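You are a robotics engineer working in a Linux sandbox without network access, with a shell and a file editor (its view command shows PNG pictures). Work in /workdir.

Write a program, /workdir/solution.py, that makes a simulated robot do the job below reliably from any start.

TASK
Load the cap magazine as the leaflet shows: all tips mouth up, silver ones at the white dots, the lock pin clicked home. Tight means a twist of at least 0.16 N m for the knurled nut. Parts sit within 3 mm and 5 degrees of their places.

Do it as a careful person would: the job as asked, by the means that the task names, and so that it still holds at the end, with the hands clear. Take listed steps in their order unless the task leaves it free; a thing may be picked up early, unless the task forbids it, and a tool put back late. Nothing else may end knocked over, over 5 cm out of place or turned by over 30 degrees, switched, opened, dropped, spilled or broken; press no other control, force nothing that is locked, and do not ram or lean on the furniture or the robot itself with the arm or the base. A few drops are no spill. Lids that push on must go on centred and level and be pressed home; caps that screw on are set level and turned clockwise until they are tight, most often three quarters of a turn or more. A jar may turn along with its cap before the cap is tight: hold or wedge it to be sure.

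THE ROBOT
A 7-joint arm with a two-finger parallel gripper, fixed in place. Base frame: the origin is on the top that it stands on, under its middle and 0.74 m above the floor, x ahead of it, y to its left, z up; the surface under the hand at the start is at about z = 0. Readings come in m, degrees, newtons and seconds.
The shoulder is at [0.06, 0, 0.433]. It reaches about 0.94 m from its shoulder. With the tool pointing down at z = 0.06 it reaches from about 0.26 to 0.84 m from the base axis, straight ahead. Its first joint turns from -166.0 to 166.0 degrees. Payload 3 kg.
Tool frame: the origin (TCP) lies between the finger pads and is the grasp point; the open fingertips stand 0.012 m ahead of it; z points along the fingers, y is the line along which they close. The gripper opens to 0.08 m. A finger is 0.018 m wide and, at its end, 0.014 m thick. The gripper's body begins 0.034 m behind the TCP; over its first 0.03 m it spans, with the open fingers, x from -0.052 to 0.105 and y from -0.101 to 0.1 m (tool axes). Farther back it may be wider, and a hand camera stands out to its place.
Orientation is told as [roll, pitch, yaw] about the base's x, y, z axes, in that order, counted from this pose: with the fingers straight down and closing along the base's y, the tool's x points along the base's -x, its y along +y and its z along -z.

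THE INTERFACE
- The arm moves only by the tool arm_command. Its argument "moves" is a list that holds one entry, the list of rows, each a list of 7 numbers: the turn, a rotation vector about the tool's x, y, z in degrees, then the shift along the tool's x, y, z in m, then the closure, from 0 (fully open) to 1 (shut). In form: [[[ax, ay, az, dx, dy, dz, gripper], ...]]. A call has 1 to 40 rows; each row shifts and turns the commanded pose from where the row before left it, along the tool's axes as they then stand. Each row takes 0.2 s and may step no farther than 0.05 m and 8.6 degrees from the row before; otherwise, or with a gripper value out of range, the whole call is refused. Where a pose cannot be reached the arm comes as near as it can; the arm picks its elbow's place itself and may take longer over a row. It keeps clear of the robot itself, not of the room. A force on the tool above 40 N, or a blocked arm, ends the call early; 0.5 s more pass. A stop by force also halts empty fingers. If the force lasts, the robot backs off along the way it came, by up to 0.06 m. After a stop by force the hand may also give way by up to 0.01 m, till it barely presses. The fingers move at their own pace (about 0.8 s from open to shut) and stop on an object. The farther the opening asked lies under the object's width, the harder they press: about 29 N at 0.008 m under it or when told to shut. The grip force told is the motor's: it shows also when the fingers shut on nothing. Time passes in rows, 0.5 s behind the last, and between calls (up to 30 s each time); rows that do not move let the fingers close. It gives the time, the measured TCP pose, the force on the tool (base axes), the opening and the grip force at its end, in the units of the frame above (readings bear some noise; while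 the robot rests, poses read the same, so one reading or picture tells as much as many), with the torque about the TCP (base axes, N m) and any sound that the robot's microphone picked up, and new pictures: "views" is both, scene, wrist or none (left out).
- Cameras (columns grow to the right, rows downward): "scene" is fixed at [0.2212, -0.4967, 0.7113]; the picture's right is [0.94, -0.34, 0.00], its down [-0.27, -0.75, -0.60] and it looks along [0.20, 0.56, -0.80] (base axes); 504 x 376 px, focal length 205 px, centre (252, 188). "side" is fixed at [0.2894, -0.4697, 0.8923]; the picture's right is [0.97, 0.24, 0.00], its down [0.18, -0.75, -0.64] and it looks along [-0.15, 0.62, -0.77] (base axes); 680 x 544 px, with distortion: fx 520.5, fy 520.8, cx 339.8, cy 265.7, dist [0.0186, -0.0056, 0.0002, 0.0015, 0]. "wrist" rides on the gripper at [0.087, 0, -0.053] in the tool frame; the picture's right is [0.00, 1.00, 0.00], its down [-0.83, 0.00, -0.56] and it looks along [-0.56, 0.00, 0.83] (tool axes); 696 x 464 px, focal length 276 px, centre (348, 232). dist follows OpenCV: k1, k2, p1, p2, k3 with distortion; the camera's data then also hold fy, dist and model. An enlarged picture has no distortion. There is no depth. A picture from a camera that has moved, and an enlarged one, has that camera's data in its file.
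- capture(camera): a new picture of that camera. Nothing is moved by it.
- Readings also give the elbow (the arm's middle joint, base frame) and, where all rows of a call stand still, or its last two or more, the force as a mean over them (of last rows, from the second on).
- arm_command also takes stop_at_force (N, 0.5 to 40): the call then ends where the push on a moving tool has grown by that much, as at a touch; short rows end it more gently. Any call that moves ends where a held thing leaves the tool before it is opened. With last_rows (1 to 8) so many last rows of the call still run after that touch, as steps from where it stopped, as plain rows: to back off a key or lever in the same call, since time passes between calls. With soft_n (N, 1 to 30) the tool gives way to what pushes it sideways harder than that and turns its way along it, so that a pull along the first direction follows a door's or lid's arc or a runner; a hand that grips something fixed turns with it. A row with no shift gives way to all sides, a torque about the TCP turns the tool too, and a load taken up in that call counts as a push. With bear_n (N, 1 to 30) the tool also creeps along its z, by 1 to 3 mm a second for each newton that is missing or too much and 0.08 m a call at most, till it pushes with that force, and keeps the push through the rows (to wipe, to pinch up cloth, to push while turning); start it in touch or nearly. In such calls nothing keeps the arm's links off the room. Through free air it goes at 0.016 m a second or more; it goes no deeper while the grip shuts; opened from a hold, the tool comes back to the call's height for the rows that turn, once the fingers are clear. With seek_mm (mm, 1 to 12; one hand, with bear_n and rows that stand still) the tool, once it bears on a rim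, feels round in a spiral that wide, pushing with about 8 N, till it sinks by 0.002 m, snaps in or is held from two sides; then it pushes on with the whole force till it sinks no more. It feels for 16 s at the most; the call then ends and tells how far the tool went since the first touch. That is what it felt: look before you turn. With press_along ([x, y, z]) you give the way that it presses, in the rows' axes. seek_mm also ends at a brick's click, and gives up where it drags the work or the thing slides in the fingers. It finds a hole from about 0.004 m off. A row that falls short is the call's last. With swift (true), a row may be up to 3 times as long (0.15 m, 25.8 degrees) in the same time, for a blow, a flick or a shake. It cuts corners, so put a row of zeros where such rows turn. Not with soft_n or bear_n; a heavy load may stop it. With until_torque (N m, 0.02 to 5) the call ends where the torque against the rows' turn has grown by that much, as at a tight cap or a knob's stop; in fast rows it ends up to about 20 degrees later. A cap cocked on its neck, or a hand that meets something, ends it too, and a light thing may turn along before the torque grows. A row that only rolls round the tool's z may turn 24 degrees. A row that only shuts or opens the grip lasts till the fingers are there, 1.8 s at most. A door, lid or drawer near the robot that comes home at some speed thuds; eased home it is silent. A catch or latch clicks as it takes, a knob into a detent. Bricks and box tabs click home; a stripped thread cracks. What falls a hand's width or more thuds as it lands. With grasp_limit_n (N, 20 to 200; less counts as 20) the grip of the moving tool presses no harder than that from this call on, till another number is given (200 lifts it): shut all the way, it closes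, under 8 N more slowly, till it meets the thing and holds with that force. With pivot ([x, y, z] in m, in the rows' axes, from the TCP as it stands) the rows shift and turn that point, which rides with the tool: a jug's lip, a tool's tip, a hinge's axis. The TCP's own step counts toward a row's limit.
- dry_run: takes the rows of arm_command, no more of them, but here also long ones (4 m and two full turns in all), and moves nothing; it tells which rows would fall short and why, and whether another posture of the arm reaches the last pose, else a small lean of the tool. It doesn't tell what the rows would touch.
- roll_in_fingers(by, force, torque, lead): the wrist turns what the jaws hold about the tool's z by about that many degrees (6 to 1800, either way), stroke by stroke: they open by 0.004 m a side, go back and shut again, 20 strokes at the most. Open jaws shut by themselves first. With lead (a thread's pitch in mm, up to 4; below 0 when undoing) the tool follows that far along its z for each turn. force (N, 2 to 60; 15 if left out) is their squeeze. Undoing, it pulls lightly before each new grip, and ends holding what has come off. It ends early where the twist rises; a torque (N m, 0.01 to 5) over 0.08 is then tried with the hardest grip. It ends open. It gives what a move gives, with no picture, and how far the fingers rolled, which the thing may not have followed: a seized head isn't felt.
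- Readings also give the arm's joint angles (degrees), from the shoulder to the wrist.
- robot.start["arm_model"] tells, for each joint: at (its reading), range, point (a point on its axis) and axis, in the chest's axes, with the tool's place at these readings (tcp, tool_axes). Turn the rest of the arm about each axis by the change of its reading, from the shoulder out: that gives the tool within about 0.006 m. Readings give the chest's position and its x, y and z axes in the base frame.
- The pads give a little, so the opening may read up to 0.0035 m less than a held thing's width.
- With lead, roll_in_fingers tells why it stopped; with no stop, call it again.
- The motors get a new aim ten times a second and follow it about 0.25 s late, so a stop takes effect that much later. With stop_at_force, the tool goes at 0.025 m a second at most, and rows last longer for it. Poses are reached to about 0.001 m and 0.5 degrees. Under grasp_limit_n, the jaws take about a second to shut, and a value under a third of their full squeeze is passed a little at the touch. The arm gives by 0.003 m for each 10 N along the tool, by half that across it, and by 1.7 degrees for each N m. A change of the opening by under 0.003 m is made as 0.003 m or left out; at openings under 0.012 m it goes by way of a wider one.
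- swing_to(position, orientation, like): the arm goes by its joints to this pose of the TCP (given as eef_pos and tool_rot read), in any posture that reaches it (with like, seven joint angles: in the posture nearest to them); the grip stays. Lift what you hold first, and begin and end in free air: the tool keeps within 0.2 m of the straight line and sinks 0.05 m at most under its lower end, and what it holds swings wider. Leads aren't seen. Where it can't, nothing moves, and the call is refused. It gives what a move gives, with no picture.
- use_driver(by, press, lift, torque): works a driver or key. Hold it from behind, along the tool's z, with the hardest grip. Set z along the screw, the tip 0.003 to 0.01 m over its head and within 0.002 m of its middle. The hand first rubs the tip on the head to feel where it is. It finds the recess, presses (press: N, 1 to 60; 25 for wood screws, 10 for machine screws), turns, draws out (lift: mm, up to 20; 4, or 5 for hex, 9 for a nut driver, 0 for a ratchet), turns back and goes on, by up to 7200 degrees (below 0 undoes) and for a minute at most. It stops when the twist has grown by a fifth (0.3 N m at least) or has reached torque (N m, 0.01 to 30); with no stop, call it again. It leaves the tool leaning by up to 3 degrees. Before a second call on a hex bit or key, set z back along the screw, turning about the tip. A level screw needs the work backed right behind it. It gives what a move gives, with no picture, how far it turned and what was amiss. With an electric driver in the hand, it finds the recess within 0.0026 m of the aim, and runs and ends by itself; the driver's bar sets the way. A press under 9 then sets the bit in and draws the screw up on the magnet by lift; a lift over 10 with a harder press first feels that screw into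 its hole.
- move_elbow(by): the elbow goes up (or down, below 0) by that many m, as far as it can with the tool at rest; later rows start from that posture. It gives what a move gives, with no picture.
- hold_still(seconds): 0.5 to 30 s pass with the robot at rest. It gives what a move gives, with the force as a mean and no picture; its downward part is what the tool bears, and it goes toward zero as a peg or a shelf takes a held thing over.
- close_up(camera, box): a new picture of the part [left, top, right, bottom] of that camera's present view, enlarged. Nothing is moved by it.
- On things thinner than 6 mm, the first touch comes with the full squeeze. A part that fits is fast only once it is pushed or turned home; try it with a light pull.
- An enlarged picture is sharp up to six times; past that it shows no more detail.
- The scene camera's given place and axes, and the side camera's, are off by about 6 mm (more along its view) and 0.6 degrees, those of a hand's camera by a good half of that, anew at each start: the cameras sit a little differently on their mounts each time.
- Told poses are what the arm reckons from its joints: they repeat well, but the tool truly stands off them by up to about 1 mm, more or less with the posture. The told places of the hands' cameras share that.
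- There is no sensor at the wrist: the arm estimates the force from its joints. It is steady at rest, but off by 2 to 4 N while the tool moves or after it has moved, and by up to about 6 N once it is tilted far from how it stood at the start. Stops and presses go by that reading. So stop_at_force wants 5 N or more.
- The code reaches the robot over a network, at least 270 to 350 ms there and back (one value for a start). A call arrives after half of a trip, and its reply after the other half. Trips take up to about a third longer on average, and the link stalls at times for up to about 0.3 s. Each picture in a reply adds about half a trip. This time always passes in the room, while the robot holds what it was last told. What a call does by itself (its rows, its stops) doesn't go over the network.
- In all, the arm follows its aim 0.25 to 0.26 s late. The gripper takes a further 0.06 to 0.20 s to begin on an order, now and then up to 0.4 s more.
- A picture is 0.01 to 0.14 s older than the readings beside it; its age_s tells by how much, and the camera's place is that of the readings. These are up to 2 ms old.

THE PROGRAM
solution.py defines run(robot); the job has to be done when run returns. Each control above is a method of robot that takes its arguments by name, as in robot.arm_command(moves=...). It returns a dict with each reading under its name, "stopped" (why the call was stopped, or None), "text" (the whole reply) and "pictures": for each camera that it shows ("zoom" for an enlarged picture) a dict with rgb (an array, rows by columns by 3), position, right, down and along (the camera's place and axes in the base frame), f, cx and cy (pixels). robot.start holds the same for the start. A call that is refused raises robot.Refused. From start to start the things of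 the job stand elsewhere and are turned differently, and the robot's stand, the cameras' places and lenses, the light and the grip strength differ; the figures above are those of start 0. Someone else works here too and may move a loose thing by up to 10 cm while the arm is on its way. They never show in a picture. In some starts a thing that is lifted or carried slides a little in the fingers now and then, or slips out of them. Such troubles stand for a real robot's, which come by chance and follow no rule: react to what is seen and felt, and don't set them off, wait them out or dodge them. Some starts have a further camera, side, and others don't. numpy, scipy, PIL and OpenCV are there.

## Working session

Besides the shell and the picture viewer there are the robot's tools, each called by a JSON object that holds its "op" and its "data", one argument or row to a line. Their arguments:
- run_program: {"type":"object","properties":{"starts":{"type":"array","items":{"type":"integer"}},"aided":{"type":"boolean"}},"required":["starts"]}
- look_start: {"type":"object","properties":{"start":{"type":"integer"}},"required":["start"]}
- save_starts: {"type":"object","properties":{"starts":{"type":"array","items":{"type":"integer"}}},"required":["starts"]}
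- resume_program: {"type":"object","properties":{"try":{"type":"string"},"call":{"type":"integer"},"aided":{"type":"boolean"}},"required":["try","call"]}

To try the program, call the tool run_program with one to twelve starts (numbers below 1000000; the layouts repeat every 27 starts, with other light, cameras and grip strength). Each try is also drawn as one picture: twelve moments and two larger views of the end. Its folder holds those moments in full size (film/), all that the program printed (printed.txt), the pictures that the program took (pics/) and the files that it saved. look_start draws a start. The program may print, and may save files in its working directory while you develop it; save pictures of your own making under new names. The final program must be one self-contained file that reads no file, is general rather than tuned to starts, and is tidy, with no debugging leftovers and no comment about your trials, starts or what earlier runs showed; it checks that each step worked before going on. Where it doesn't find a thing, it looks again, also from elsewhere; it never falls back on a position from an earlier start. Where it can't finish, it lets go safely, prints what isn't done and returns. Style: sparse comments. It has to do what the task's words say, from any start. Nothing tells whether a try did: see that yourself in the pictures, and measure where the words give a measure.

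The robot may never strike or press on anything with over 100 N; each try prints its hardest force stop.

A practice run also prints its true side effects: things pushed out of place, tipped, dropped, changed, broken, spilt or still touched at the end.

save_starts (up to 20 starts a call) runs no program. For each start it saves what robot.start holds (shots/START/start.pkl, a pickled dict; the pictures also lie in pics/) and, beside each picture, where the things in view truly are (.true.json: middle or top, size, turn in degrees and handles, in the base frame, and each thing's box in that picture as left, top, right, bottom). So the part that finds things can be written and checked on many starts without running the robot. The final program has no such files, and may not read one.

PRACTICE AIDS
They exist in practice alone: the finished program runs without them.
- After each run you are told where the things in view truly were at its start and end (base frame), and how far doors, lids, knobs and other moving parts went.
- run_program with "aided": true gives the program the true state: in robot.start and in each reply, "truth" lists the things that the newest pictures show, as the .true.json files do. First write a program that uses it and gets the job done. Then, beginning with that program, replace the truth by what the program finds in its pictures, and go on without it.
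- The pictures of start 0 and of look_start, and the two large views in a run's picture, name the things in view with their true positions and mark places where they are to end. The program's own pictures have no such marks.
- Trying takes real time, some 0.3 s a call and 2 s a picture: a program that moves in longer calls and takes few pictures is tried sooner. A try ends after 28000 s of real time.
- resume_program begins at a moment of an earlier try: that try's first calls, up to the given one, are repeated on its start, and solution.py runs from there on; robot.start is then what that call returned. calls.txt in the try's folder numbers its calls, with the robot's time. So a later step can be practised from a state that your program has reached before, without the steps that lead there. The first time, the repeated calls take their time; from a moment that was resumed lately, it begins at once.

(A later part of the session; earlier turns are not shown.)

View /workdir/tmp/m.png

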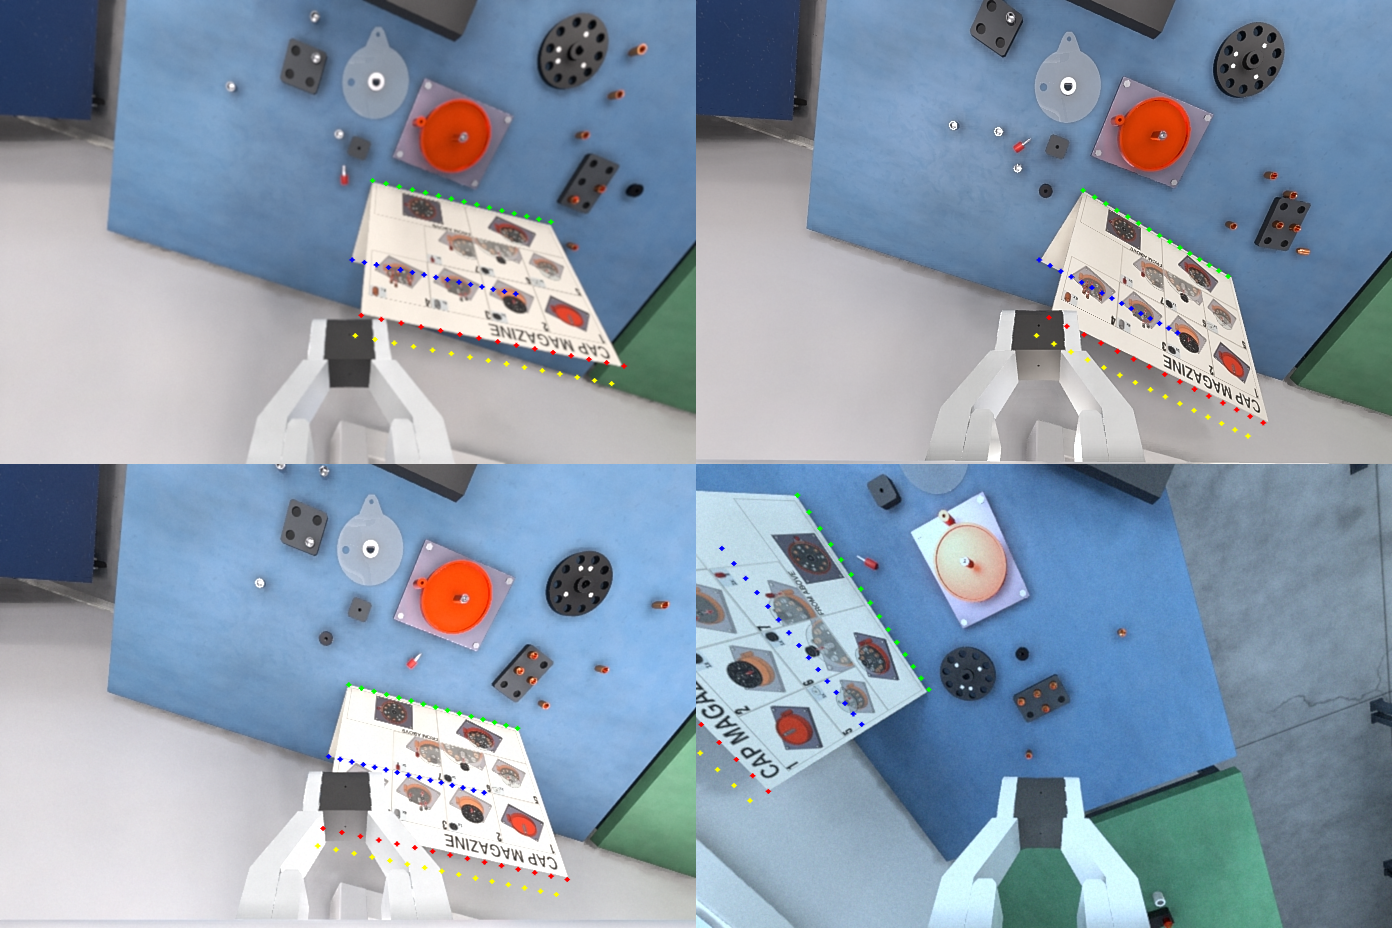

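```bash
cd /workdir && ls -la . src dev && wc -l src/*.py
```

```text
.:
total 64
drwxr-xr-x  9 agent agent  4096 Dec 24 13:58 .
drwxr-xr-x 22 root  root   4096 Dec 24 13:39 ..
drwxr-xr-x  2 agent agent  4096 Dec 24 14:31 dev
drwxr-xr-x  2 agent agent  4096 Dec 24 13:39 pics
drwxr-xr-x 30 agent agent  4096 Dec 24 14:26 runs
drwxr-xr-x 29 agent agent  4096 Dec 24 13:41 shots
-rw-r--r--  1 agent agent 18535 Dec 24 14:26 solution.py
drwxr-xr-x  2 agent agent  4096 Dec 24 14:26 src
drwxr-xr-x  3 agent agent  4096 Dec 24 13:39 start0
drwxr-xr-x  2 agent agent  4096 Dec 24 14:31 tmp
-rwxr-xr-x  1 agent agent    79 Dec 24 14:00 x.sh

dev:
total 136
drwxr-xr-x 2 agent agent  4096 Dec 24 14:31 .
drwxr-xr-x 9 agent agent  4096 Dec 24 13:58 ..
-rw-r--r-- 1 agent agent  3550 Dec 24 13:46 base.py
-rw-r--r-- 1 agent agent  2035 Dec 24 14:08 common.py
-rw-r--r-- 1 agent agent   945 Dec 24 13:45 e1.py
-rw-r--r-- 1 agent agent   852 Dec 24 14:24 e10.py
-rw-r--r-- 1 agent agent   708 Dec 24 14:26 e11.py
-rw-r--r-- 1 agent agent  1669 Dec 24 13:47 e2.py
-rw-r--r-- 1 agent agent  1105 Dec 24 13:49 e3.py
-rw-r--r-- 1 agent agent  1709 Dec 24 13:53 e4.py
-rw-r--r-- 1 agent agent  2079 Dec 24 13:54 e5.py
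-rw-r--r-- 1 agent agent  1699 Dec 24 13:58 e6.py
-rw-r--r-- 1 agent agent  3072 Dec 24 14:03 e7.py
-rw-r--r-- 1 agent agent   259 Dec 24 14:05 e8.py
-rw-r--r-- 1 agent agent  3340 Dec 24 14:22 e9.py
-rw-r--r-- 1 agent agent  3322 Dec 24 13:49 fit.py
-rw-r--r-- 1 agent agent  2210 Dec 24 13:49 kin.py
-rw-r--r-- 1 agent agent 61426 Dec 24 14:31 layouts.pkl
-rw-r--r-- 1 agent agent  1335 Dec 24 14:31 lib.py
-rw-r--r-- 1 agent agent   861 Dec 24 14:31 mklay.py

src:
total 44
drwxr-xr-x 2 agent agent 4096 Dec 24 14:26 .
drwxr-xr-x 9 agent agent 4096 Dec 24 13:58 ..
-rw-r--r-- 1 agent agent 3452 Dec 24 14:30 a_geometry.py
-rw-r--r-- 1 agent agent 8136 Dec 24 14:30 b_robot.py
-rw-r--r-- 1 agent agent 4714 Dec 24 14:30 c_arm.py
-rw-r--r-- 1 agent agent 3734 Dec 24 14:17 d_picture.py
-rw-r--r-- 1 agent agent 6721 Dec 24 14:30 e_shapes.py
-rw-r--r-- 1 agent agent 1859 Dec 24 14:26 f_kinds.py
  123 src/a_geometry.py
  166 src/b_robot.py
  105 src/c_arm.py
   81 src/d_picture.py
  139 src/e_shapes.py
   29 src/f_kinds.py
  643 total
```

```bash
cd /workdir && cat src/a_geometry.py src/b_robot.py
```

```text
"""Loads the cap magazine: wheel, silver tips, copper tips, cover, nut, lock pin."""
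import heapq
import re
from functools import cached_property

import cv2
import numpy as np
from scipy.optimize import least_squares
from scipy.spatial.transform import Rotation

UP = np.array([0.0, 0.0, 1.0])
DOWNWARD = np.diag([-1.0, 1.0, -1.0])


class Trouble(Exception):
    """A step did not work out."""


# ---------------------------------------------------------------- geometry

def turn(axis, degrees):
    a = np.radians(np.asarray(degrees, float))
    i, j = (axis + 1) % 3, (axis + 2) % 3
    M = np.zeros(a.shape + (3, 3))
    M[..., axis, axis] = 1
    M[..., i, i] = M[..., j, j] = np.cos(a)
    M[..., j, i] = np.sin(a)
    M[..., i, j] = -np.sin(a)
    return M


def spin(vector):
    return Rotation.from_rotvec(vector).as_matrix()


def attitude(yaw, tilt=0.0):
    """Tool axes; a positive tilt lifts the camera's side."""
    return turn(2, yaw) @ turn(1, tilt) @ DOWNWARD


def heading(degrees):
    a = np.radians(degrees)
    return np.stack([np.cos(a), np.sin(a), 0 * a], -1)


def bearing(v):
    return np.degrees(np.arctan2(v[..., 1], v[..., 0]))


def wrap(degrees, period=360):
    return (degrees + period / 2) % period - period / 2


def length(v):
    return np.linalg.norm(v, axis=-1)


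def unit(v):
    return v / np.maximum(length(v), 1e-12)[..., None]


def apart(a, b):
    return length(np.asarray(a)[..., :2] - np.asarray(b)[..., :2])


def at_height(p, z):
    return np.array([p[0], p[1], z])


def angle_between(a, b):
    return np.degrees(np.arccos(np.clip((unit(a) * unit(b)).sum(-1), -1, 1)))


def rotation_between(A, B):
    return np.degrees(np.arccos(np.clip(((A * B).sum((-1, -2)) - 1) / 2, -1, 1)))


def swivel(a, b):
    """The least rotation that takes direction a to direction b."""
    return spin(unit(np.cross(a, b)) * np.radians(angle_between(a, b)))


class Solid:
    """A convex obstacle, given by its outward planes and its corners."""

    def __init__(self, normals, corners):
        self.normals, self.corners = unit(np.array(normals, float)), np.array(corners, float)
        self.offsets = (self.normals @ self.corners.T).max(1)
        self.low, self.high = self.corners.min(0), self.corners.max(0)

    def distance(self, P):
        return (self.normals @ P.T - self.offsets[:, None]).max(0)

    def placed(self, p, R):
        return Solid(self.normals @ R.T, p + self.corners @ R.T)


def prism(outline, normals, bottom, top):
    return Solid([*normals, UP, -UP], [at_height(c, z) for c in outline for z in (bottom, top)])


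def column(r, bottom, top, at=(0, 0)):
    around = heading(np.arange(0, 360, 22.5))
    return prism(at_height(at, 0) + r * around, around, bottom, top)


def slab(x, y, bottom, top, at=(0, 0)):
    outline = [(at[0] + i * x, at[1] + j * y) for i in (-1, 1) for j in (-1, 1)]
    return prism(outline, heading(np.arange(0, 360, 90.0)), bottom, top)


def clearance(P, solids, radii=0.0, cap=0.04):
    """The least distance of each of n sets of points or balls (n x k x 3) from the solids."""
    out = np.full(len(P), cap)
    low, high = P.min(1) - cap - np.max(radii), P.max(1) + cap + np.max(radii)
    for s in solids:
        near = ((low < s.high) & (high > s.low)).all(1)
        if near.any():
            d = s.distance(P[near].reshape(-1, 3)).reshape(-1, P.shape[1]) - radii
            out[near] = np.minimum(out[near], d.min(1))
    return out


# ---------------------------------------------------------------- the robot's shape and kinematics

SHOULDER = np.array([0.06, 0.0, 0.433])
UPPER_ARM, FOREARM = np.array([0.0825, 0, 0.316]), np.array([-0.0825, 0, 0.384])
WRIST_TO_TOOL = np.array([-0.088, 0, 0.207])
LIMITS = np.array([[-164, 164], [-99, 99], [-164, 164], [6, 174], [-164, 164], [-33, 179], [-209, 119]], float)
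FULL_GAP = 0.08
PAD = np.array([0, 0, 0.0036])
CAMERA_AT = np.array([0.0868, 0, -0.0534])
CAMERA_AXES = np.array([[0, -0.8268, -0.5625], [1, 0, 0], [0, -0.5625, 0.8268]])

# Balls (x, y, z, r in mm) on each link, from the shoulder to the hand.
LINK_BALLS = [np.array(balls) / 1000 for balls in (
    [(0, -75, 0, 58), (0, -35, -60, 60)],
    [(0, 75, 0, 58), (0, 35, 60, 60), (0, 0, 120, 58), (0, 0, 180, 58)],
    [(-82, 0, -80, 60), (-40, 35, -35, 58), (0, 60, 0, 55)],
    [(0, -60, 0, 55), (-40, -35, 40, 58), (-82, 0, 90, 58)],
    [(0, 0, -230, 58), (0, 40, -180, 50), (0, 80, -130, 34), (0, 90, -80, 36), (0, 80, -5, 53), (0, 30, 0, 50)],
    [(0, -5, 0, 50), (-45, 0, 0, 50), (-88, 0, -35, 50), (-88, 0, 15, 48)],
    [(0, 0, -135, 48), (0, -70, -125, 28), (0, 78, -108, 26), (0, -75, -68, 36), (0, 75, -68, 36),
     (93, 0, -65, 26), (-40, 0, -64, 26)])]
BALL_RADII = np.concatenate([b[:, 3] for b in LINK_BALLS])
BALL_LINK = np.concatenate([[i] * len(b) for i, b in enumerate(LINK_BALLS)])
BALL_PAIRS = np.nonzero((BALL_LINK[None] - BALL_LINK[:, None] >= 3)
                        | ((BALL_LINK[None] == 6) & (BALL_LINK[:, None] == 4)))
OUTER_BALLS = (BALL_LINK >= 2) & (np.arange(len(BALL_LINK)) < len(BALL_LINK) - 4)
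STAND = [slab(0.175, 0.175, 0.068, 0.101, (-0.028, 0.044)), column(0.112, 0, 0.07), column(0.076, 0.1, 0.24, SHOULDER),
         slab(0.092, 0.085, 0.1, 0.24, (-0.005, 0)), column(0.06, 0.24, 0.49, SHOULDER), column(0.04, 0.1, 1.5, (-0.17, 0.175))]
TABLE = slab(2, 2, -0.1, 0)
LEVERS = np.array([0.6, 0.65, 0.5, 0.5, 0.25, 0.25, 0.12]) * np.pi / 180


def shell(lo, hi, step):
    """Points on the faces of a box given in mm."""
    axes = [np.linspace(a, b, int(np.ceil((b - a) / step)) + 1) for a, b in zip(lo, hi)]
    P = np.stack(np.meshgrid(*axes), -1).reshape(-1, 3)
    return P[((P == lo) | (P == hi)).any(1)] / 1000


FINGER = np.vstack([shell((-9, 0, -5), (9, 14, 9.5), 7.5), shell((-6.5, 0, 12), (6.5, 14, 12.3), 14),
                    shell((-10, 11, -15), (10, 20, -14), 10), shell((-11, 12, -34), (11, 26, -22), 14)])
FINGER_OUTLINES = [shell((-10, -0.5, -6), (10, 15, 13), 30),
                   np.vstack([shell((-10, 3, -6), (10, 15, -5), 30), shell((-12, 10, -36), (12, 27, -20), 30)])]
HAND = np.vstack([shell((-20, -101, -42), (20, 101, -34), 11), shell((-24, -101, -106), (24, 101, -56), 26),
                  shell((-53, -18, -84), (-30, 18, -45), 13), shell((30, -8, -92), (75, 8, -68), 16),
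                  shell((-17, -14, -26), (17, 14, 1), 14) @ CAMERA_AXES.T + CAMERA_AT])


def finger_points(gap):
    finger = FINGER + [0, gap / 2, 0]
    return np.vstack([finger, finger * [1, -1, 1]])


def place_points(points, p, R):
    return p[..., None, :] + points @ np.swapaxes(R, -1, -2)


def chain(q):
    """The place and axes of each link for joint readings q."""
    R1 = turn(2, q[..., 0])
    R2 = R1 @ turn(1, q[..., 1])
    R3 = R2 @ turn(2, q[..., 2])
    R4 = R3 @ turn(1, q[..., 3])
    R5 = R4 @ turn(2, q[..., 4])
    R6 = R5 @ turn(1, q[..., 5])
    elbow = SHOULDER + R3 @ UPPER_ARM
    wrist = elbow + R4 @ FOREARM
    shoulder = np.broadcast_to(SHOULDER, elbow.shape)
    return [(shoulder, R1), (shoulder, R2), (elbow, R3), (elbow, R4), (wrist, R5), (wrist, R6),
            (wrist + R6 @ WRIST_TO_TOOL, R6 @ turn(2, q[..., 6]))]


def postures(p, R, q7=np.arange(-203.0, 116.0, 3.0)):
    """The elbow-up postures that put the tool at this pose, one for each feasible last-joint angle."""
    R6 = R @ turn(2, -q7)
    d = p - R6 @ WRIST_TO_TOOL - SHOULDER
    a, b = length(UPPER_ARM), length(FOREARM)
    found = []
    with np.errstate(invalid='ignore'):
        q4 = np.degrees(np.arccos((length(d) ** 2 - a * a - b * b) / (2 * a * b))) + angle_between(UPPER_ARM, FOREARM)
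        v4 = turn(1, -q4) @ UPPER_ARM + FOREARM
        v6 = np.einsum('nij,ni->nj', R6, d)
        roll = np.degrees(np.arcsin(-v6[:, 1] / v4[:, 0]))
        for q5 in (roll, wrap(180 - roll)):
            q6 = wrap(np.degrees(np.arctan2(v4[:, 0] * np.cos(np.radians(q5)), v4[:, 2])
                                 - np.arctan2(v6[:, 0], v6[:, 2])))
            R3 = R6 @ turn(1, -q6) @ turn(2, -q5) @ turn(1, -q4)
            for s in (1, -1):
                found.append(np.stack([bearing(s * R3[:, :, 2]), s * np.degrees(np.arccos(R3[:, 2, 2])),
                                       bearing(s * R3[:, 2] * [-1, 1, 0]), q4, q5, q6, q7], 1))
    q = np.vstack(found)
    return q[(joint_room(q) > 2) & (abs(q[:, 2]) < 110) & (q[:, 3] > 30)]


def joint_room(q):
    return np.minimum(q - LIMITS[:, 0], LIMITS[:, 1] - q).min(-1)


def arm_clearance(q, solids):
    """How far each posture keeps from the arm itself and from the solids."""
    balls = np.concatenate([place_points(b[:, :3], *link) for b, link in zip(LINK_BALLS, chain(q))], 1)
    i, j = BALL_PAIRS
    own = (length(balls[:, i] - balls[:, j]) - BALL_RADII[i] - BALL_RADII[j]).min(1)
    return own, clearance(balls[:, OUTER_BALLS], solids, BALL_RADII[OUTER_BALLS])


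def best_posture(p, R, solids, near, keep=0.05):
    """The easiest clear posture for a tool pose and its cost, or (None, inf)."""
    q = postures(p, R)
    if not len(q):
        return None, np.inf
    own, room = arm_clearance(q, solids)
    room = np.minimum(own + 0.005, room)
    cost = (0.12 * abs(q[:, 2]) + 0.06 * abs(q[:, 4]) + keep * length(q - near)
            + 1.5 * np.maximum(18 - joint_room(q), 0) + 0.8 * np.maximum(55 - q[:, 3], 0) + 600 * (0.04 - room))
    cost[room < 0.004] = np.inf
    k = cost.argmin()
    return (q[k], cost[k]) if np.isfinite(cost[k]) else (None, np.inf)


def route(start, goal, points, solids, rng):
    """Postures from start to goal, joined by straight joint moves that keep the arm and the tool's points clear."""
    def state(q):
        p, R = chain(q)[-1]
        own, room = arm_clearance(q, solids)
        return p, own, np.minimum(room, clearance(place_points(points, p, R), solids))

    ends, own_at_ends, room_at_ends = state(np.array([start, goal]))

    def clear(q):
        p, own, room = state(q)
        need = (room_at_ends - 0.002 + 0.15 * length(p[:, None] - ends)).min(1)
        return (room > np.minimum(need, 0.02)) & (own > min(0, own_at_ends.min()) - 0.001)

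    def passable(a, b):
        q = np.linspace(a, b, int(abs(b - a) @ LEVERS / 0.012) + 3)[1:-1]
        return clear(q[len(q) % 5 // 2::5]).all() and clear(q).all()

    if passable(start, goal):
        return [goal]
    vias = [best_posture(p + h * UP, R, solids, q, 0.5)[0]
            for q in (start, goal) for p, R in [chain(q)[-1]] for h in (0.04, 0.1, 0.18, 0.3)]
    scattered = (start + rng.uniform(-0.1, 1.1, (400, 1)) * (goal - start) + [0, -8, 0, -12, 0, 0, 0]
                 + rng.normal(size=(400, 7)) * rng.uniform(0.2, 1, (400, 1)) * [25, 20, 20, 25, 30, 25, 40])
    vias = np.vstack([q for q in vias if q is not None] + [scattered[joint_room(scattered) > 3]])
    nodes = np.vstack([start, goal, vias[clear(vias)][:90]])
    cost = length((nodes[:, None] - nodes) * LEVERS) + 0.15
    queue, came_from = [(0, 0, 0, 0)], {}
    for _ in range(2500):
        if not queue:
            break
        _, spent, node, parent = heapq.heappop(queue)
        if node in came_from or (node and not passable(nodes[parent], nodes[node])):
            continue
        came_from[node] = parent
        if node == 1:
            way = [1]
            while came_from[way[-1]]:
                way.append(came_from[way[-1]])
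            return list(nodes[way[::-1]])
        for k in range(1, len(nodes)):
            if k not in came_from:
                heapq.heappush(queue, (spent + cost[node, k] + 1.3 * cost[k, 1] * (k != 1), spent + cost[node, k], k, node))
    raise Trouble('no clear way for the arm')
```

```bash
cd /workdir && cat src/c_arm.py src/d_picture.py
```

```text
# ---------------------------------------------------------------- moving

class Arm:
    """Keeps the readings and the commanded pose (aim, axes), from which all rows are counted."""

    def __init__(self, robot):
        self.robot = robot
        self.take(robot.start)
        self.aim, self.axes = self.p, self.R
        self.closure = float(np.clip(1 - self.gap / FULL_GAP, 0, 1))

    def take(self, reply):
        self.p = np.array(reply['eef_pos'], float)
        self.R = Rotation.from_euler('xyz', reply['tool_rot'], degrees=True).as_matrix() @ DOWNWARD
        self.q = np.array(reply['joint angles'], float)
        self.gap = reply['finger_gap']
        self.stopped = reply['stopped']
        self.text = reply['text']

    def rows(self, way, step):
        poses, rows = [(self.aim, self.axes)], []
        for goal, axes in way:
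            p, R = poses[-1]
            vector = Rotation.from_matrix(R.T @ axes).as_rotvec()
            n = int(max(1, np.ceil(length(goal - p) / step), np.ceil(np.degrees(length(vector)) / 6)))
            for i in range(1, n + 1):
                shift = poses[-1][1].T @ (goal - p) / n
                rows.append([*np.degrees(vector / n).tolist(), *shift.tolist(), self.closure])
                poses.append((p + (goal - p) * i / n, R @ spin(vector * i / n)))
        return poses, rows

    def follow(self, way, step=0.012, **options):
        """Straight moves through poses; False if the arm was stopped."""
        poses, rows = self.rows(way, step)
        for first in range(0, len(rows), 40):
            self.take(self.robot.arm_command(moves=[rows[first:first + 40]], **options))
            if self.stopped:
                row = re.search(r'row (\d+)', self.stopped)
                k = min(first + (int(row[1]) if row else 1), len(rows))
                (start, _), (end, self.axes) = poses[k - 1], poses[k]
                self.aim = start + unit(end - start) * ((self.p - start) @ unit(end - start))
                if 'measured' in self.stopped or length(self.aim - self.p) > 0.003 or rotation_between(self.axes, self.R) > 1.5:
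                    self.aim, self.axes = self.p, self.R
                return False
        self.aim, self.axes = poses[-1]
        return True

    def move(self, p, R=None, step=0.012, **options):
        return self.follow([(p, self.axes if R is None else R)], step, **options)

    def feel(self, p, force=7, step=0.004):
        """Moves on to p until it touches something; True if it got there."""
        for _ in range(4):
            before = self.p
            if self.move(p, step=step, stop_at_force=force):
                return length(self.p - p) < 0.008
            if length(self.p - before) < 0.001:
                break
        return False

    def seek(self, force, width):
        """Bears down and feels round for a hole."""
        self.take(self.robot.arm_command(moves=[[[0] * 6 + [self.closure]] * 3], bear_n=force, seek_mm=width,
                                         press_along=(self.R.T @ -UP).tolist()))
        self.aim, self.axes = self.p, self.R

    def reaches(self, way):
        return 'would fall short' not in self.robot.dry_run(moves=[self.rows(way, 0.02)[1]])['text']

    def settle(self, p, R):
        """Takes out the small errors that friction leaves."""
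        self.move(p, R)
        for _ in range(3):
            self.rest()
            if apart(p, self.p) < 0.0003 and rotation_between(R, self.R) < 0.4:
                break
            self.move(self.aim + p - self.p, R @ self.R.T @ self.axes)

    def swing(self, q, splits=2):
        """A straight joint move, in parts if it is long or refused."""
        start = self.q
        if abs(q - start).max() < 100:
            p, R = chain(q)[-1]
            angles = Rotation.from_matrix(R @ DOWNWARD).as_euler('xyz', degrees=True)
            try:
                self.take(self.robot.swing_to(position=p.tolist(), orientation=angles.tolist(), like=q.tolist()))
                self.aim, self.axes = (self.p, self.R) if self.stopped else (p, R)
                return not self.stopped
            except self.robot.Refused:
                if not splits:
                    return self.follow(list(zip(*chain(np.linspace(start, q, 7)[1:])[-1])), 0.03) and length(self.p - p) < 0.01
                splits -= 1
        return self.swing((start + q) / 2, splits) and self.swing(q, splits)

    def set_gap(self, gap):
        closure = float(np.clip(1 - gap / FULL_GAP, 0, 1))
        if closure != self.closure:
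            self.closure = closure
            if not self.move(self.aim):
                self.move(self.aim)

    def rest(self):
        self.take(self.robot.hold_still(seconds=0.5))


# ---------------------------------------------------------------- pictures

class Picture:
    """A hand-camera picture. mount is the camera's offset (shift, turn) from where the robot believes it."""

    def __init__(self, data, mount, gap):
        self.rgb = np.asarray(data['rgb'])
        self.size = np.array(self.rgb.shape[1::-1])
        self.f, self.middle = data['f'], np.array([data['cx'], data['cy']], float)
        u, _, v = np.linalg.svd(np.stack([data['right'], data['down'], data['along']], 1).astype(float))
        self.told_at, self.told_axes = np.array(data['position'], float), u @ v
        self.mount, self.gap = mount, gap
        self.tool_R = self.told_axes @ CAMERA_AXES.T
        self.tool_p = self.told_at - self.tool_R @ CAMERA_AT

    @property
    def eye(self):
        return self.told_at + self.told_axes @ self.mount[:3]

    @property
    def axes(self):
        return self.told_axes @ spin(self.mount[3:])

    def project(self, P):
        d = (P - self.eye) @ self.axes
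        return d[..., :2] / np.maximum(d[..., 2:], 1e-3) * self.f + self.middle

    def ground(self, uv, z):
        ray = np.concatenate([(uv - self.middle) / self.f, np.ones_like(uv[..., :1])], -1) @ self.axes.T
        return self.eye + ray * ((z - self.eye[2]) / np.minimum(ray[..., 2:], -0.05))

    def scale(self, p):
        """Pixels per metre at p."""
        return self.f / length(p - self.eye)

    def sample(self, image, uv):
        flat = (np.clip(uv, -9, 9999).reshape(-1, uv.shape[-2], 2) - 0.5).astype(np.float32)
        return cv2.remap(image, flat, None, cv2.INTER_LINEAR).reshape(uv.shape[:-1] + image.shape[2:])

    def paint(self, mask, P, value):
        uv = self.project(P[(P - self.eye) @ self.axes[:, 2] > 0.005])
        if len(uv) > 2:
            cv2.fillConvexPoly(mask, cv2.convexHull(np.clip(uv, -2e4, 2e4).astype(np.int32)), value)

    @cached_property
    def clear(self):
        """1 where the fingers are not in the way."""
        mask = np.ones(self.rgb.shape[:2], np.float32)
        for side in (1, -1):
            for piece in FINGER_OUTLINES:
                self.paint(mask, place_points((piece + [0, self.gap / 2, 0]) * [1, side, 1], self.tool_p, self.tool_R), 0)
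        return mask

    @cached_property
    def soft(self):
        return cv2.GaussianBlur(np.sqrt(self.rgb.astype(np.float32) / 255), (0, 0), 1.0)

    @cached_property
    def slopes(self):
        """The structure tensor (trace, difference, cross term) in units of the picture's grain."""
        gy, gx = np.gradient(self.soft, axis=(0, 1))
        tensor = np.stack([(gx * gx + gy * gy).sum(2), (gx * gx - gy * gy).sum(2), 2 * (gx * gy).sum(2)], -1)
        return tensor / (9 * np.percentile(tensor[::3, ::3, 0], 35) + 0.003 ** 2)

    def directions(self, blur):
        """The doubled direction of edges, of length 1 where they are distinct."""
        tensor = cv2.GaussianBlur(self.slopes, (0, 0), max(blur / 2, 0.3))
        return cv2.GaussianBlur(tensor[..., 1:] / (tensor[..., :1] + 1), (0, 0), max(blur / 2, 0.3)) * self.clear[..., None]

    @cached_property
    def colours(self):
        """Brightness, warmth and greenness, as logarithms against the table's blue."""
        log = np.log(cv2.GaussianBlur(self.rgb, (0, 0), 0.8).astype(np.float32) + 10)
        r, g, b = np.moveaxis(log, 2, 0)
        blue = (b - r > 0.22) & (b - g > 0.06) & (g - r > 0.1) & (g > 4.1)
        if blue.mean() > 0.03:
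            blue &= b - r > 0.75 * np.percentile((b - r)[blue], 70)
        r, g, b = np.moveaxis(log - (np.median(log[blue], 0) if blue.mean() > 0.02 else np.log([115, 160, 205])), 2, 0)
        return np.stack([(r + g + b) / 3, r - b, g - (r + b) / 2], -1).astype(np.float32)
```

```bash
cd /workdir && cat src/e_shapes.py src/f_kinds.py; cat dev/lib.py; cat dev/mklay.py
```

```text
# ---------------------------------------------------------------- matching edges

def ring(r, z, n, at=(0, 0), arc=(0, 360), face=1, hole=False):
    """Edge points in mm, each with its tangent and the normals of the two faces that meet there."""
    out = heading(arc[0] + (np.arange(n) + 0.5) * (arc[1] - arc[0]) / n)
    up = np.tile(face * UP, (n, 1))
    return np.stack([np.array([*at, z]) + r * out, np.cross(UP, out), up, up if hole else out], 1)


def line(a, b, z, n):
    a, b = np.array([*a, z], float), np.array([*b, z], float)
    up = np.tile(UP, (n, 1))
    return np.stack([a + np.outer((np.arange(n) + 0.5) / n, b - a), np.tile(unit(b - a), (n, 1)), up, up], 1)


def rectangle(x, y, z, n, corner=0, at=0):
    return np.vstack([line((at + s * x, corner - y), (at + s * x, y - corner), z, n) for s in (1, -1)]
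                     + [line((at + corner - x, s * y), (at + x - corner, s * y), z, n) for s in (1, -1)])


def dee(r, flat, z):
    a = np.degrees(np.arccos(flat / r))
    half = 0.85 * np.sqrt(r * r - flat * flat)
    return np.vstack([ring(r, z, 14, arc=(a + 5, 355 - a), hole=True), line((flat, -half), (flat, half), z, 6)])


class Shape:
    """The edges of a thing; profile lists (r, z) up its round side, which gives its silhouette."""

    def __init__(self, *outlines, profile=()):
        self.points, self.tangents, self.faces, self.walls = np.moveaxis(np.vstack(outlines), 1, 0)
        self.points = self.points / 1000
        stations = [(np.add(a, np.subtract(b, a) * (i + 0.5) / n), unit(np.array([b[1] - a[1], a[0] - b[0]], float)))
                    for a, b, n in profile for i in range(n)]
        self.sides, self.normals = np.moveaxis(np.reshape(stations, (-1, 2, 2)), 1, 0)
        self.sides = self.sides / 1000

    def edges(self, p, R, eye):
        """The points and tangents that show from the eye, in the thing's own axes."""
        e = (eye - p) @ R
        view = e - self.points
        shown = ((view * self.faces).sum(1) > 0.1 * length(view)) | ((view * self.walls).sum(1) > 0.1 * length(view))
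        P, T = [self.points[shown]], [self.tangents[shown]]
        (r, z), (nr, nz) = self.sides.T, self.normals.T
        cosine = (nr * r - nz * (e[2] - z)) / (nr * max(length(e[:2]), 1e-6))
        ok = abs(cosine) < 0.95
        for side in (1, -1):
            out = heading(bearing(e) + side * np.degrees(np.arccos(cosine[ok])))
            P.append(out * r[ok, None] + UP * z[ok, None])
            T.append(np.cross(out * nr[ok, None] + UP * nz[ok, None], unit(e - P[-1])))
        return np.vstack(P), np.vstack(T)


def edge_normals(picture, P, T):
    uv = picture.project(P)
    t = unit(picture.project(P + 1e-4 * T) - uv)
    return uv, np.stack([t[:, 1], -t[:, 0]], 1)


def match(picture, shape, centres, turns, step, pivot=np.zeros(3)):
    """The best of these turns and places for the shape's pivot: (score from 0 to 1, p, R)."""
    middle = centres.mean(0)
    field = picture.directions(min(0.7 * step * picture.scale(middle), 9))
    best = (-1, middle, turns[0])
    for R in turns:
        P, T = shape.edges(middle - R @ pivot, R, picture.eye)
        P, T = (P - pivot) @ R.T, T @ R.T
        uv, n = edge_normals(picture, middle + P, T)
        doubled = np.stack([n[:, 0] ** 2 - n[:, 1] ** 2, 2 * n[:, 0] * n[:, 1]], 1).astype(np.float32)
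        found = picture.sample(field, picture.project(centres[:, None] + P)).reshape(len(centres), -1)
        scores = found @ doubled.ravel() / max(picture.sample(picture.clear, uv[None]).sum(), 0.6 * len(P))
        k = scores.argmax()
        if scores[k] > best[0]:
            best = (scores[k], centres[k] - R @ pivot, R)
    return best


def grid(middle, reach, step, axes=np.eye(3)[:2]):
    g = np.arange(-round(reach / step), round(reach / step) + 1) * step
    offsets = np.stack(np.meshgrid(g, g), -1).reshape(-1, 2)
    return middle + offsets[length(offsets) <= reach + step / 2] @ axes


class EdgePoints:
    """Where a picture shows the edges of a shape that stands about at (p, R)."""

    def __init__(self, picture, shape, p, R, reach):
        P, T = shape.edges(p, R, picture.eye)
        uv, n = edge_normals(picture, p + P @ R.T, T @ R.T)
        self.picture, self.scale = picture, picture.scale(p)
        span = max(reach * self.scale, 2.0)
        s = np.linspace(-1, 1, 2 * int(min(2 * span, 25)) + 1)
        probes = uv[:, None] + n[:, None] * (s * span)[:, None]
        shown = picture.sample(picture.clear, probes).min(1) > 0.99
        trace, difference, cross = np.moveaxis(picture.sample(picture.slopes, probes), 2, 0)
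        along = difference * (n[:, :1] ** 2 - n[:, 1:] ** 2) + cross * 2 * n[:, :1] * n[:, 1:]
        normal = [picture.sample(picture.soft, probes + k * n[:, None]) for k in (0.75, -0.75)]
        strength = length(normal[0] - normal[1])
        k, i = (strength * (1 - 0.3 * s * s)).argmax(1), np.arange(len(P))
        found = shown & (k > 0) & (k < len(s) - 1) & (along[i, k] > 0.5 * (trace[i, k] + 1))
        k, i = k[found], i[found]
        a, b, c = strength[i, k - 1], strength[i, k], strength[i, k + 1]
        offset = s[k] + np.clip(0.5 * (a - c) / np.minimum(a - 2 * b + c, -1e-9), -1, 1) * (s[1] - s[0])
        self.points, self.normals, self.uv = P[i], n[i], uv[i] + n[i] * offset[:, None] * span
        self.expected = max(shown.sum(), 0.5 * len(P), 1)

    def misses(self, p, R):
        """In mm."""
        return ((self.picture.project(p + self.points @ R.T) - self.uv) * self.normals).sum(1) / self.scale * 1000


def refine(pictures, shape, p, R, freedom, reaches, mount=None):
    """Fits a pose, free along the rows of freedom (shift, turn), and the camera's mount if one is given.

    Gives (share of the edges that fit, p, R)."""
    def pose(x):
        if mount is not None:
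            mount[:] = x[len(freedom):] * MOUNT_SPREAD
        twist = x[:len(freedom)] @ freedom
        return p + twist[:3], spin(twist[3:]) @ R

    x = np.concatenate([np.zeros(len(freedom)), [] if mount is None else mount / MOUNT_SPREAD])
    for reach in reaches:
        seen = [EdgePoints(picture, shape, *pose(x), reach) for picture in pictures]

        def misses(x):
            at = pose(x)
            return np.concatenate([e.misses(*at) for e in seen] + [0.05 * x])
        x = least_squares(misses, x, loss='cauchy', f_scale=max(reach * 200, 0.12), xtol=1e-4, ftol=1e-4).x
    at = pose(x)
    good = sum((abs(e.misses(*at)) < 0.25 + 600 / e.scale).sum() for e in seen)
    return (good / sum(e.expected for e in seen), *at)


MOUNT_SPREAD = np.array([0.002] * 3 + [0.007] * 3)
ANY_WAY = np.diag([0.002] * 3 + [0.03] * 3)
SLIDING, PLANAR, LEVEL = ANY_WAY[:2], ANY_WAY[[0, 1, 5]], ANY_WAY[[0, 1, 2, 5]]


# ---------------------------------------------------------------- the things

POCKETS = 18 + 36 * np.arange(10)
DOTTED = (18, 126, 162, 270)
POCKET_RING, POST_AT = 0.047, 0.08
WHEEL_SEAT, COVER_SEAT, NUT_SEAT, PIN_SEAT, SHOULDER_TOP, STUD_TOP = 0.026, 0.051, 0.069, 0.055, 0.068, 0.0812


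def holes(r, z, n, places):
    return np.vstack([ring(r, z, n, at, hole=True) for at in places])


DRUM = Shape(ring(67.8, 32, 48), ring(63.3, 32, 30, hole=True), ring(8.8, 50.5, 20, (80, 0)),
             ring(3, 50.5, 12, (80, 0), hole=True), rectangle(97.3, 77.3, 11.6, 9, 4))
WHEEL = Shape(ring(60.3, 13.2, 30), holes(8.3, 13.2, 8, 47 * heading(POCKETS)[:, :2]),
              holes(3.6, 13.3, 12, 31 * heading(DOTTED)[:, :2]), ring(14.9, 25, 12), dee(8.4, 5.5, 25))
COVER = Shape(ring(14.9, 17.9, 24), dee(8.4, 5.5, 17.9), ring(64, 4, 40, arc=(22, 338)), holes(4.05, 4, 12, [(80, 0)]),
              holes(7.1, 4, 12, [(0, 47)]), line((62, 21.2), (85, 10.8), 4, 8), line((62, -21.2), (85, -10.8), 4, 8))
NUT = Shape(ring(14.85, 16, 30), holes(4.25, 16, 12, [(0, 0)]), ring(14.85, 5.9, 24, face=-1),
            profile=[((14.85, 6), (14.85, 15), 3)])
TIP = Shape(ring(8, 22.8, 24), holes(6.25, 22.8, 20, [(0, 0)]),
            profile=[((3, 0), (5.6, 2), 1), ((5.6, 2), (7.4, 4.5), 1), ((7.4, 4.5), (8, 8), 2), ((8, 8), (8, 21), 5)])
PIN = Shape(ring(8, 0, 20, face=-1), ring(6.4, 19, 14), ring(1.6, -20, 6, face=-1),
            profile=[((1.6, -20), (2.7, -16), 2), ((2.7, -16), (2.7, -1), 5), ((8, 1), (8, 16.5), 8), ((8, 17), (6.4, 19), 1)])
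LONG_BLOCK = Shape(rectangle(36, 57, 15, 14, 6), holes(8.6, 15, 8, [(x, y) for x in (-20, 20) for y in (-40, 0, 40)]))
SQUARE_BLOCK = Shape(rectangle(36, 36, 15, 12, 6), holes(8.6, 15, 8, [(x, y) for x in (-20, 20) for y in (-20, 20)]))
PIN_BLOCK = Shape(rectangle(20, 20, 21, 10, 5), holes(3.6, 21, 10, [(0, 0)]))


import glob, pickle, sys, time
sys.path.insert(0, '/workdir/tmp'); from mont import mont
for _f in sorted(glob.glob('/workdir/src/*.py')): exec(compile(open(_f).read(), _f, 'exec'))
np.set_printoptions(precision=4, suppress=True, linewidth=170)
def bgr(p): return p.rgb[..., ::-1].copy()
def dots(im, uv, col=(0, 255, 0), r=1.2):
    for u, v in uv.reshape(-1, 2):
        if abs(u) < 5e3 and abs(v) < 5e3: cv2.circle(im, (int((u - .5) * 16), int((v - .5) * 16)), int(r * 16), col, -1, cv2.LINE_AA, 4)
    return im
def load(f, mount):
    d = pickle.load(open(f, 'rb')); return Picture(d, mount, d['gap'] if 'gap' in d else d['read']['finger_gap'])
def show(pic, shape, p, R, im=None, col=(0, 255, 0)):
    P, _ = shape.edges(p, R, pic.eye); return dots(bgr(pic) if im is None else im, pic.project(p + P @ R.T), col)
def ortho(pic, p, R, half, res, ticks=0.01):
    g = np.arange(-half, half, res) + res / 2; X, Y = np.meshgrid(g, -g)
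    im = pic.sample(bgr(pic), pic.project(p + np.stack([X, Y, 0 * X], -1) @ R.T))
    for t in np.arange(-(half // ticks), half // ticks + 1) * ticks:
        for s in np.arange(-(half // ticks), half // ticks + 1) * ticks: dots(im, np.array([t + half, s + half]) / res, (0, 255, 255) if t == 0 or s == 0 else (0, 255, 0), .9)
    return im
LAY = pickle.load(open('/workdir/dev/layouts.pkl', 'rb'))
import json,glob,pickle,numpy as np,re
LAY={}
def add(k,T):
    L=LAY.setdefault(k%27,[])
    for t in T:
        if not any(o['name']==t['name'] and (('tip' != t['name'][-3:]) or np.linalg.norm(np.subtract(o['centre'],t['centre']))<.008) for o in L): L.append({a:b for a,b in t.items() if a!='box'})
for f in glob.glob('shots/*/pics/*.true.json'): add(int(f.split('/')[1]),json.load(open(f))['things'])
for f in glob.glob('runs/011_start*/survey.pkl'):
    for p in pickle.load(open(f,'rb'))['pics']: add(int(re.search(r'start(\d+)',f)[1]),p['truth'])
for f in glob.glob('runs/*/truth0.pkl'): add(int(re.search(r'start(\d+)',f)[1]),pickle.load(open(f,'rb')))
pickle.dump(LAY,open('dev/layouts.pkl','wb'))
from collections import Counter
print({k:len(LAY[k]) for k in sorted(LAY)}); print(Counter((t['name'],tuple(t['size'])) for L in LAY.values() for t in L))
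```

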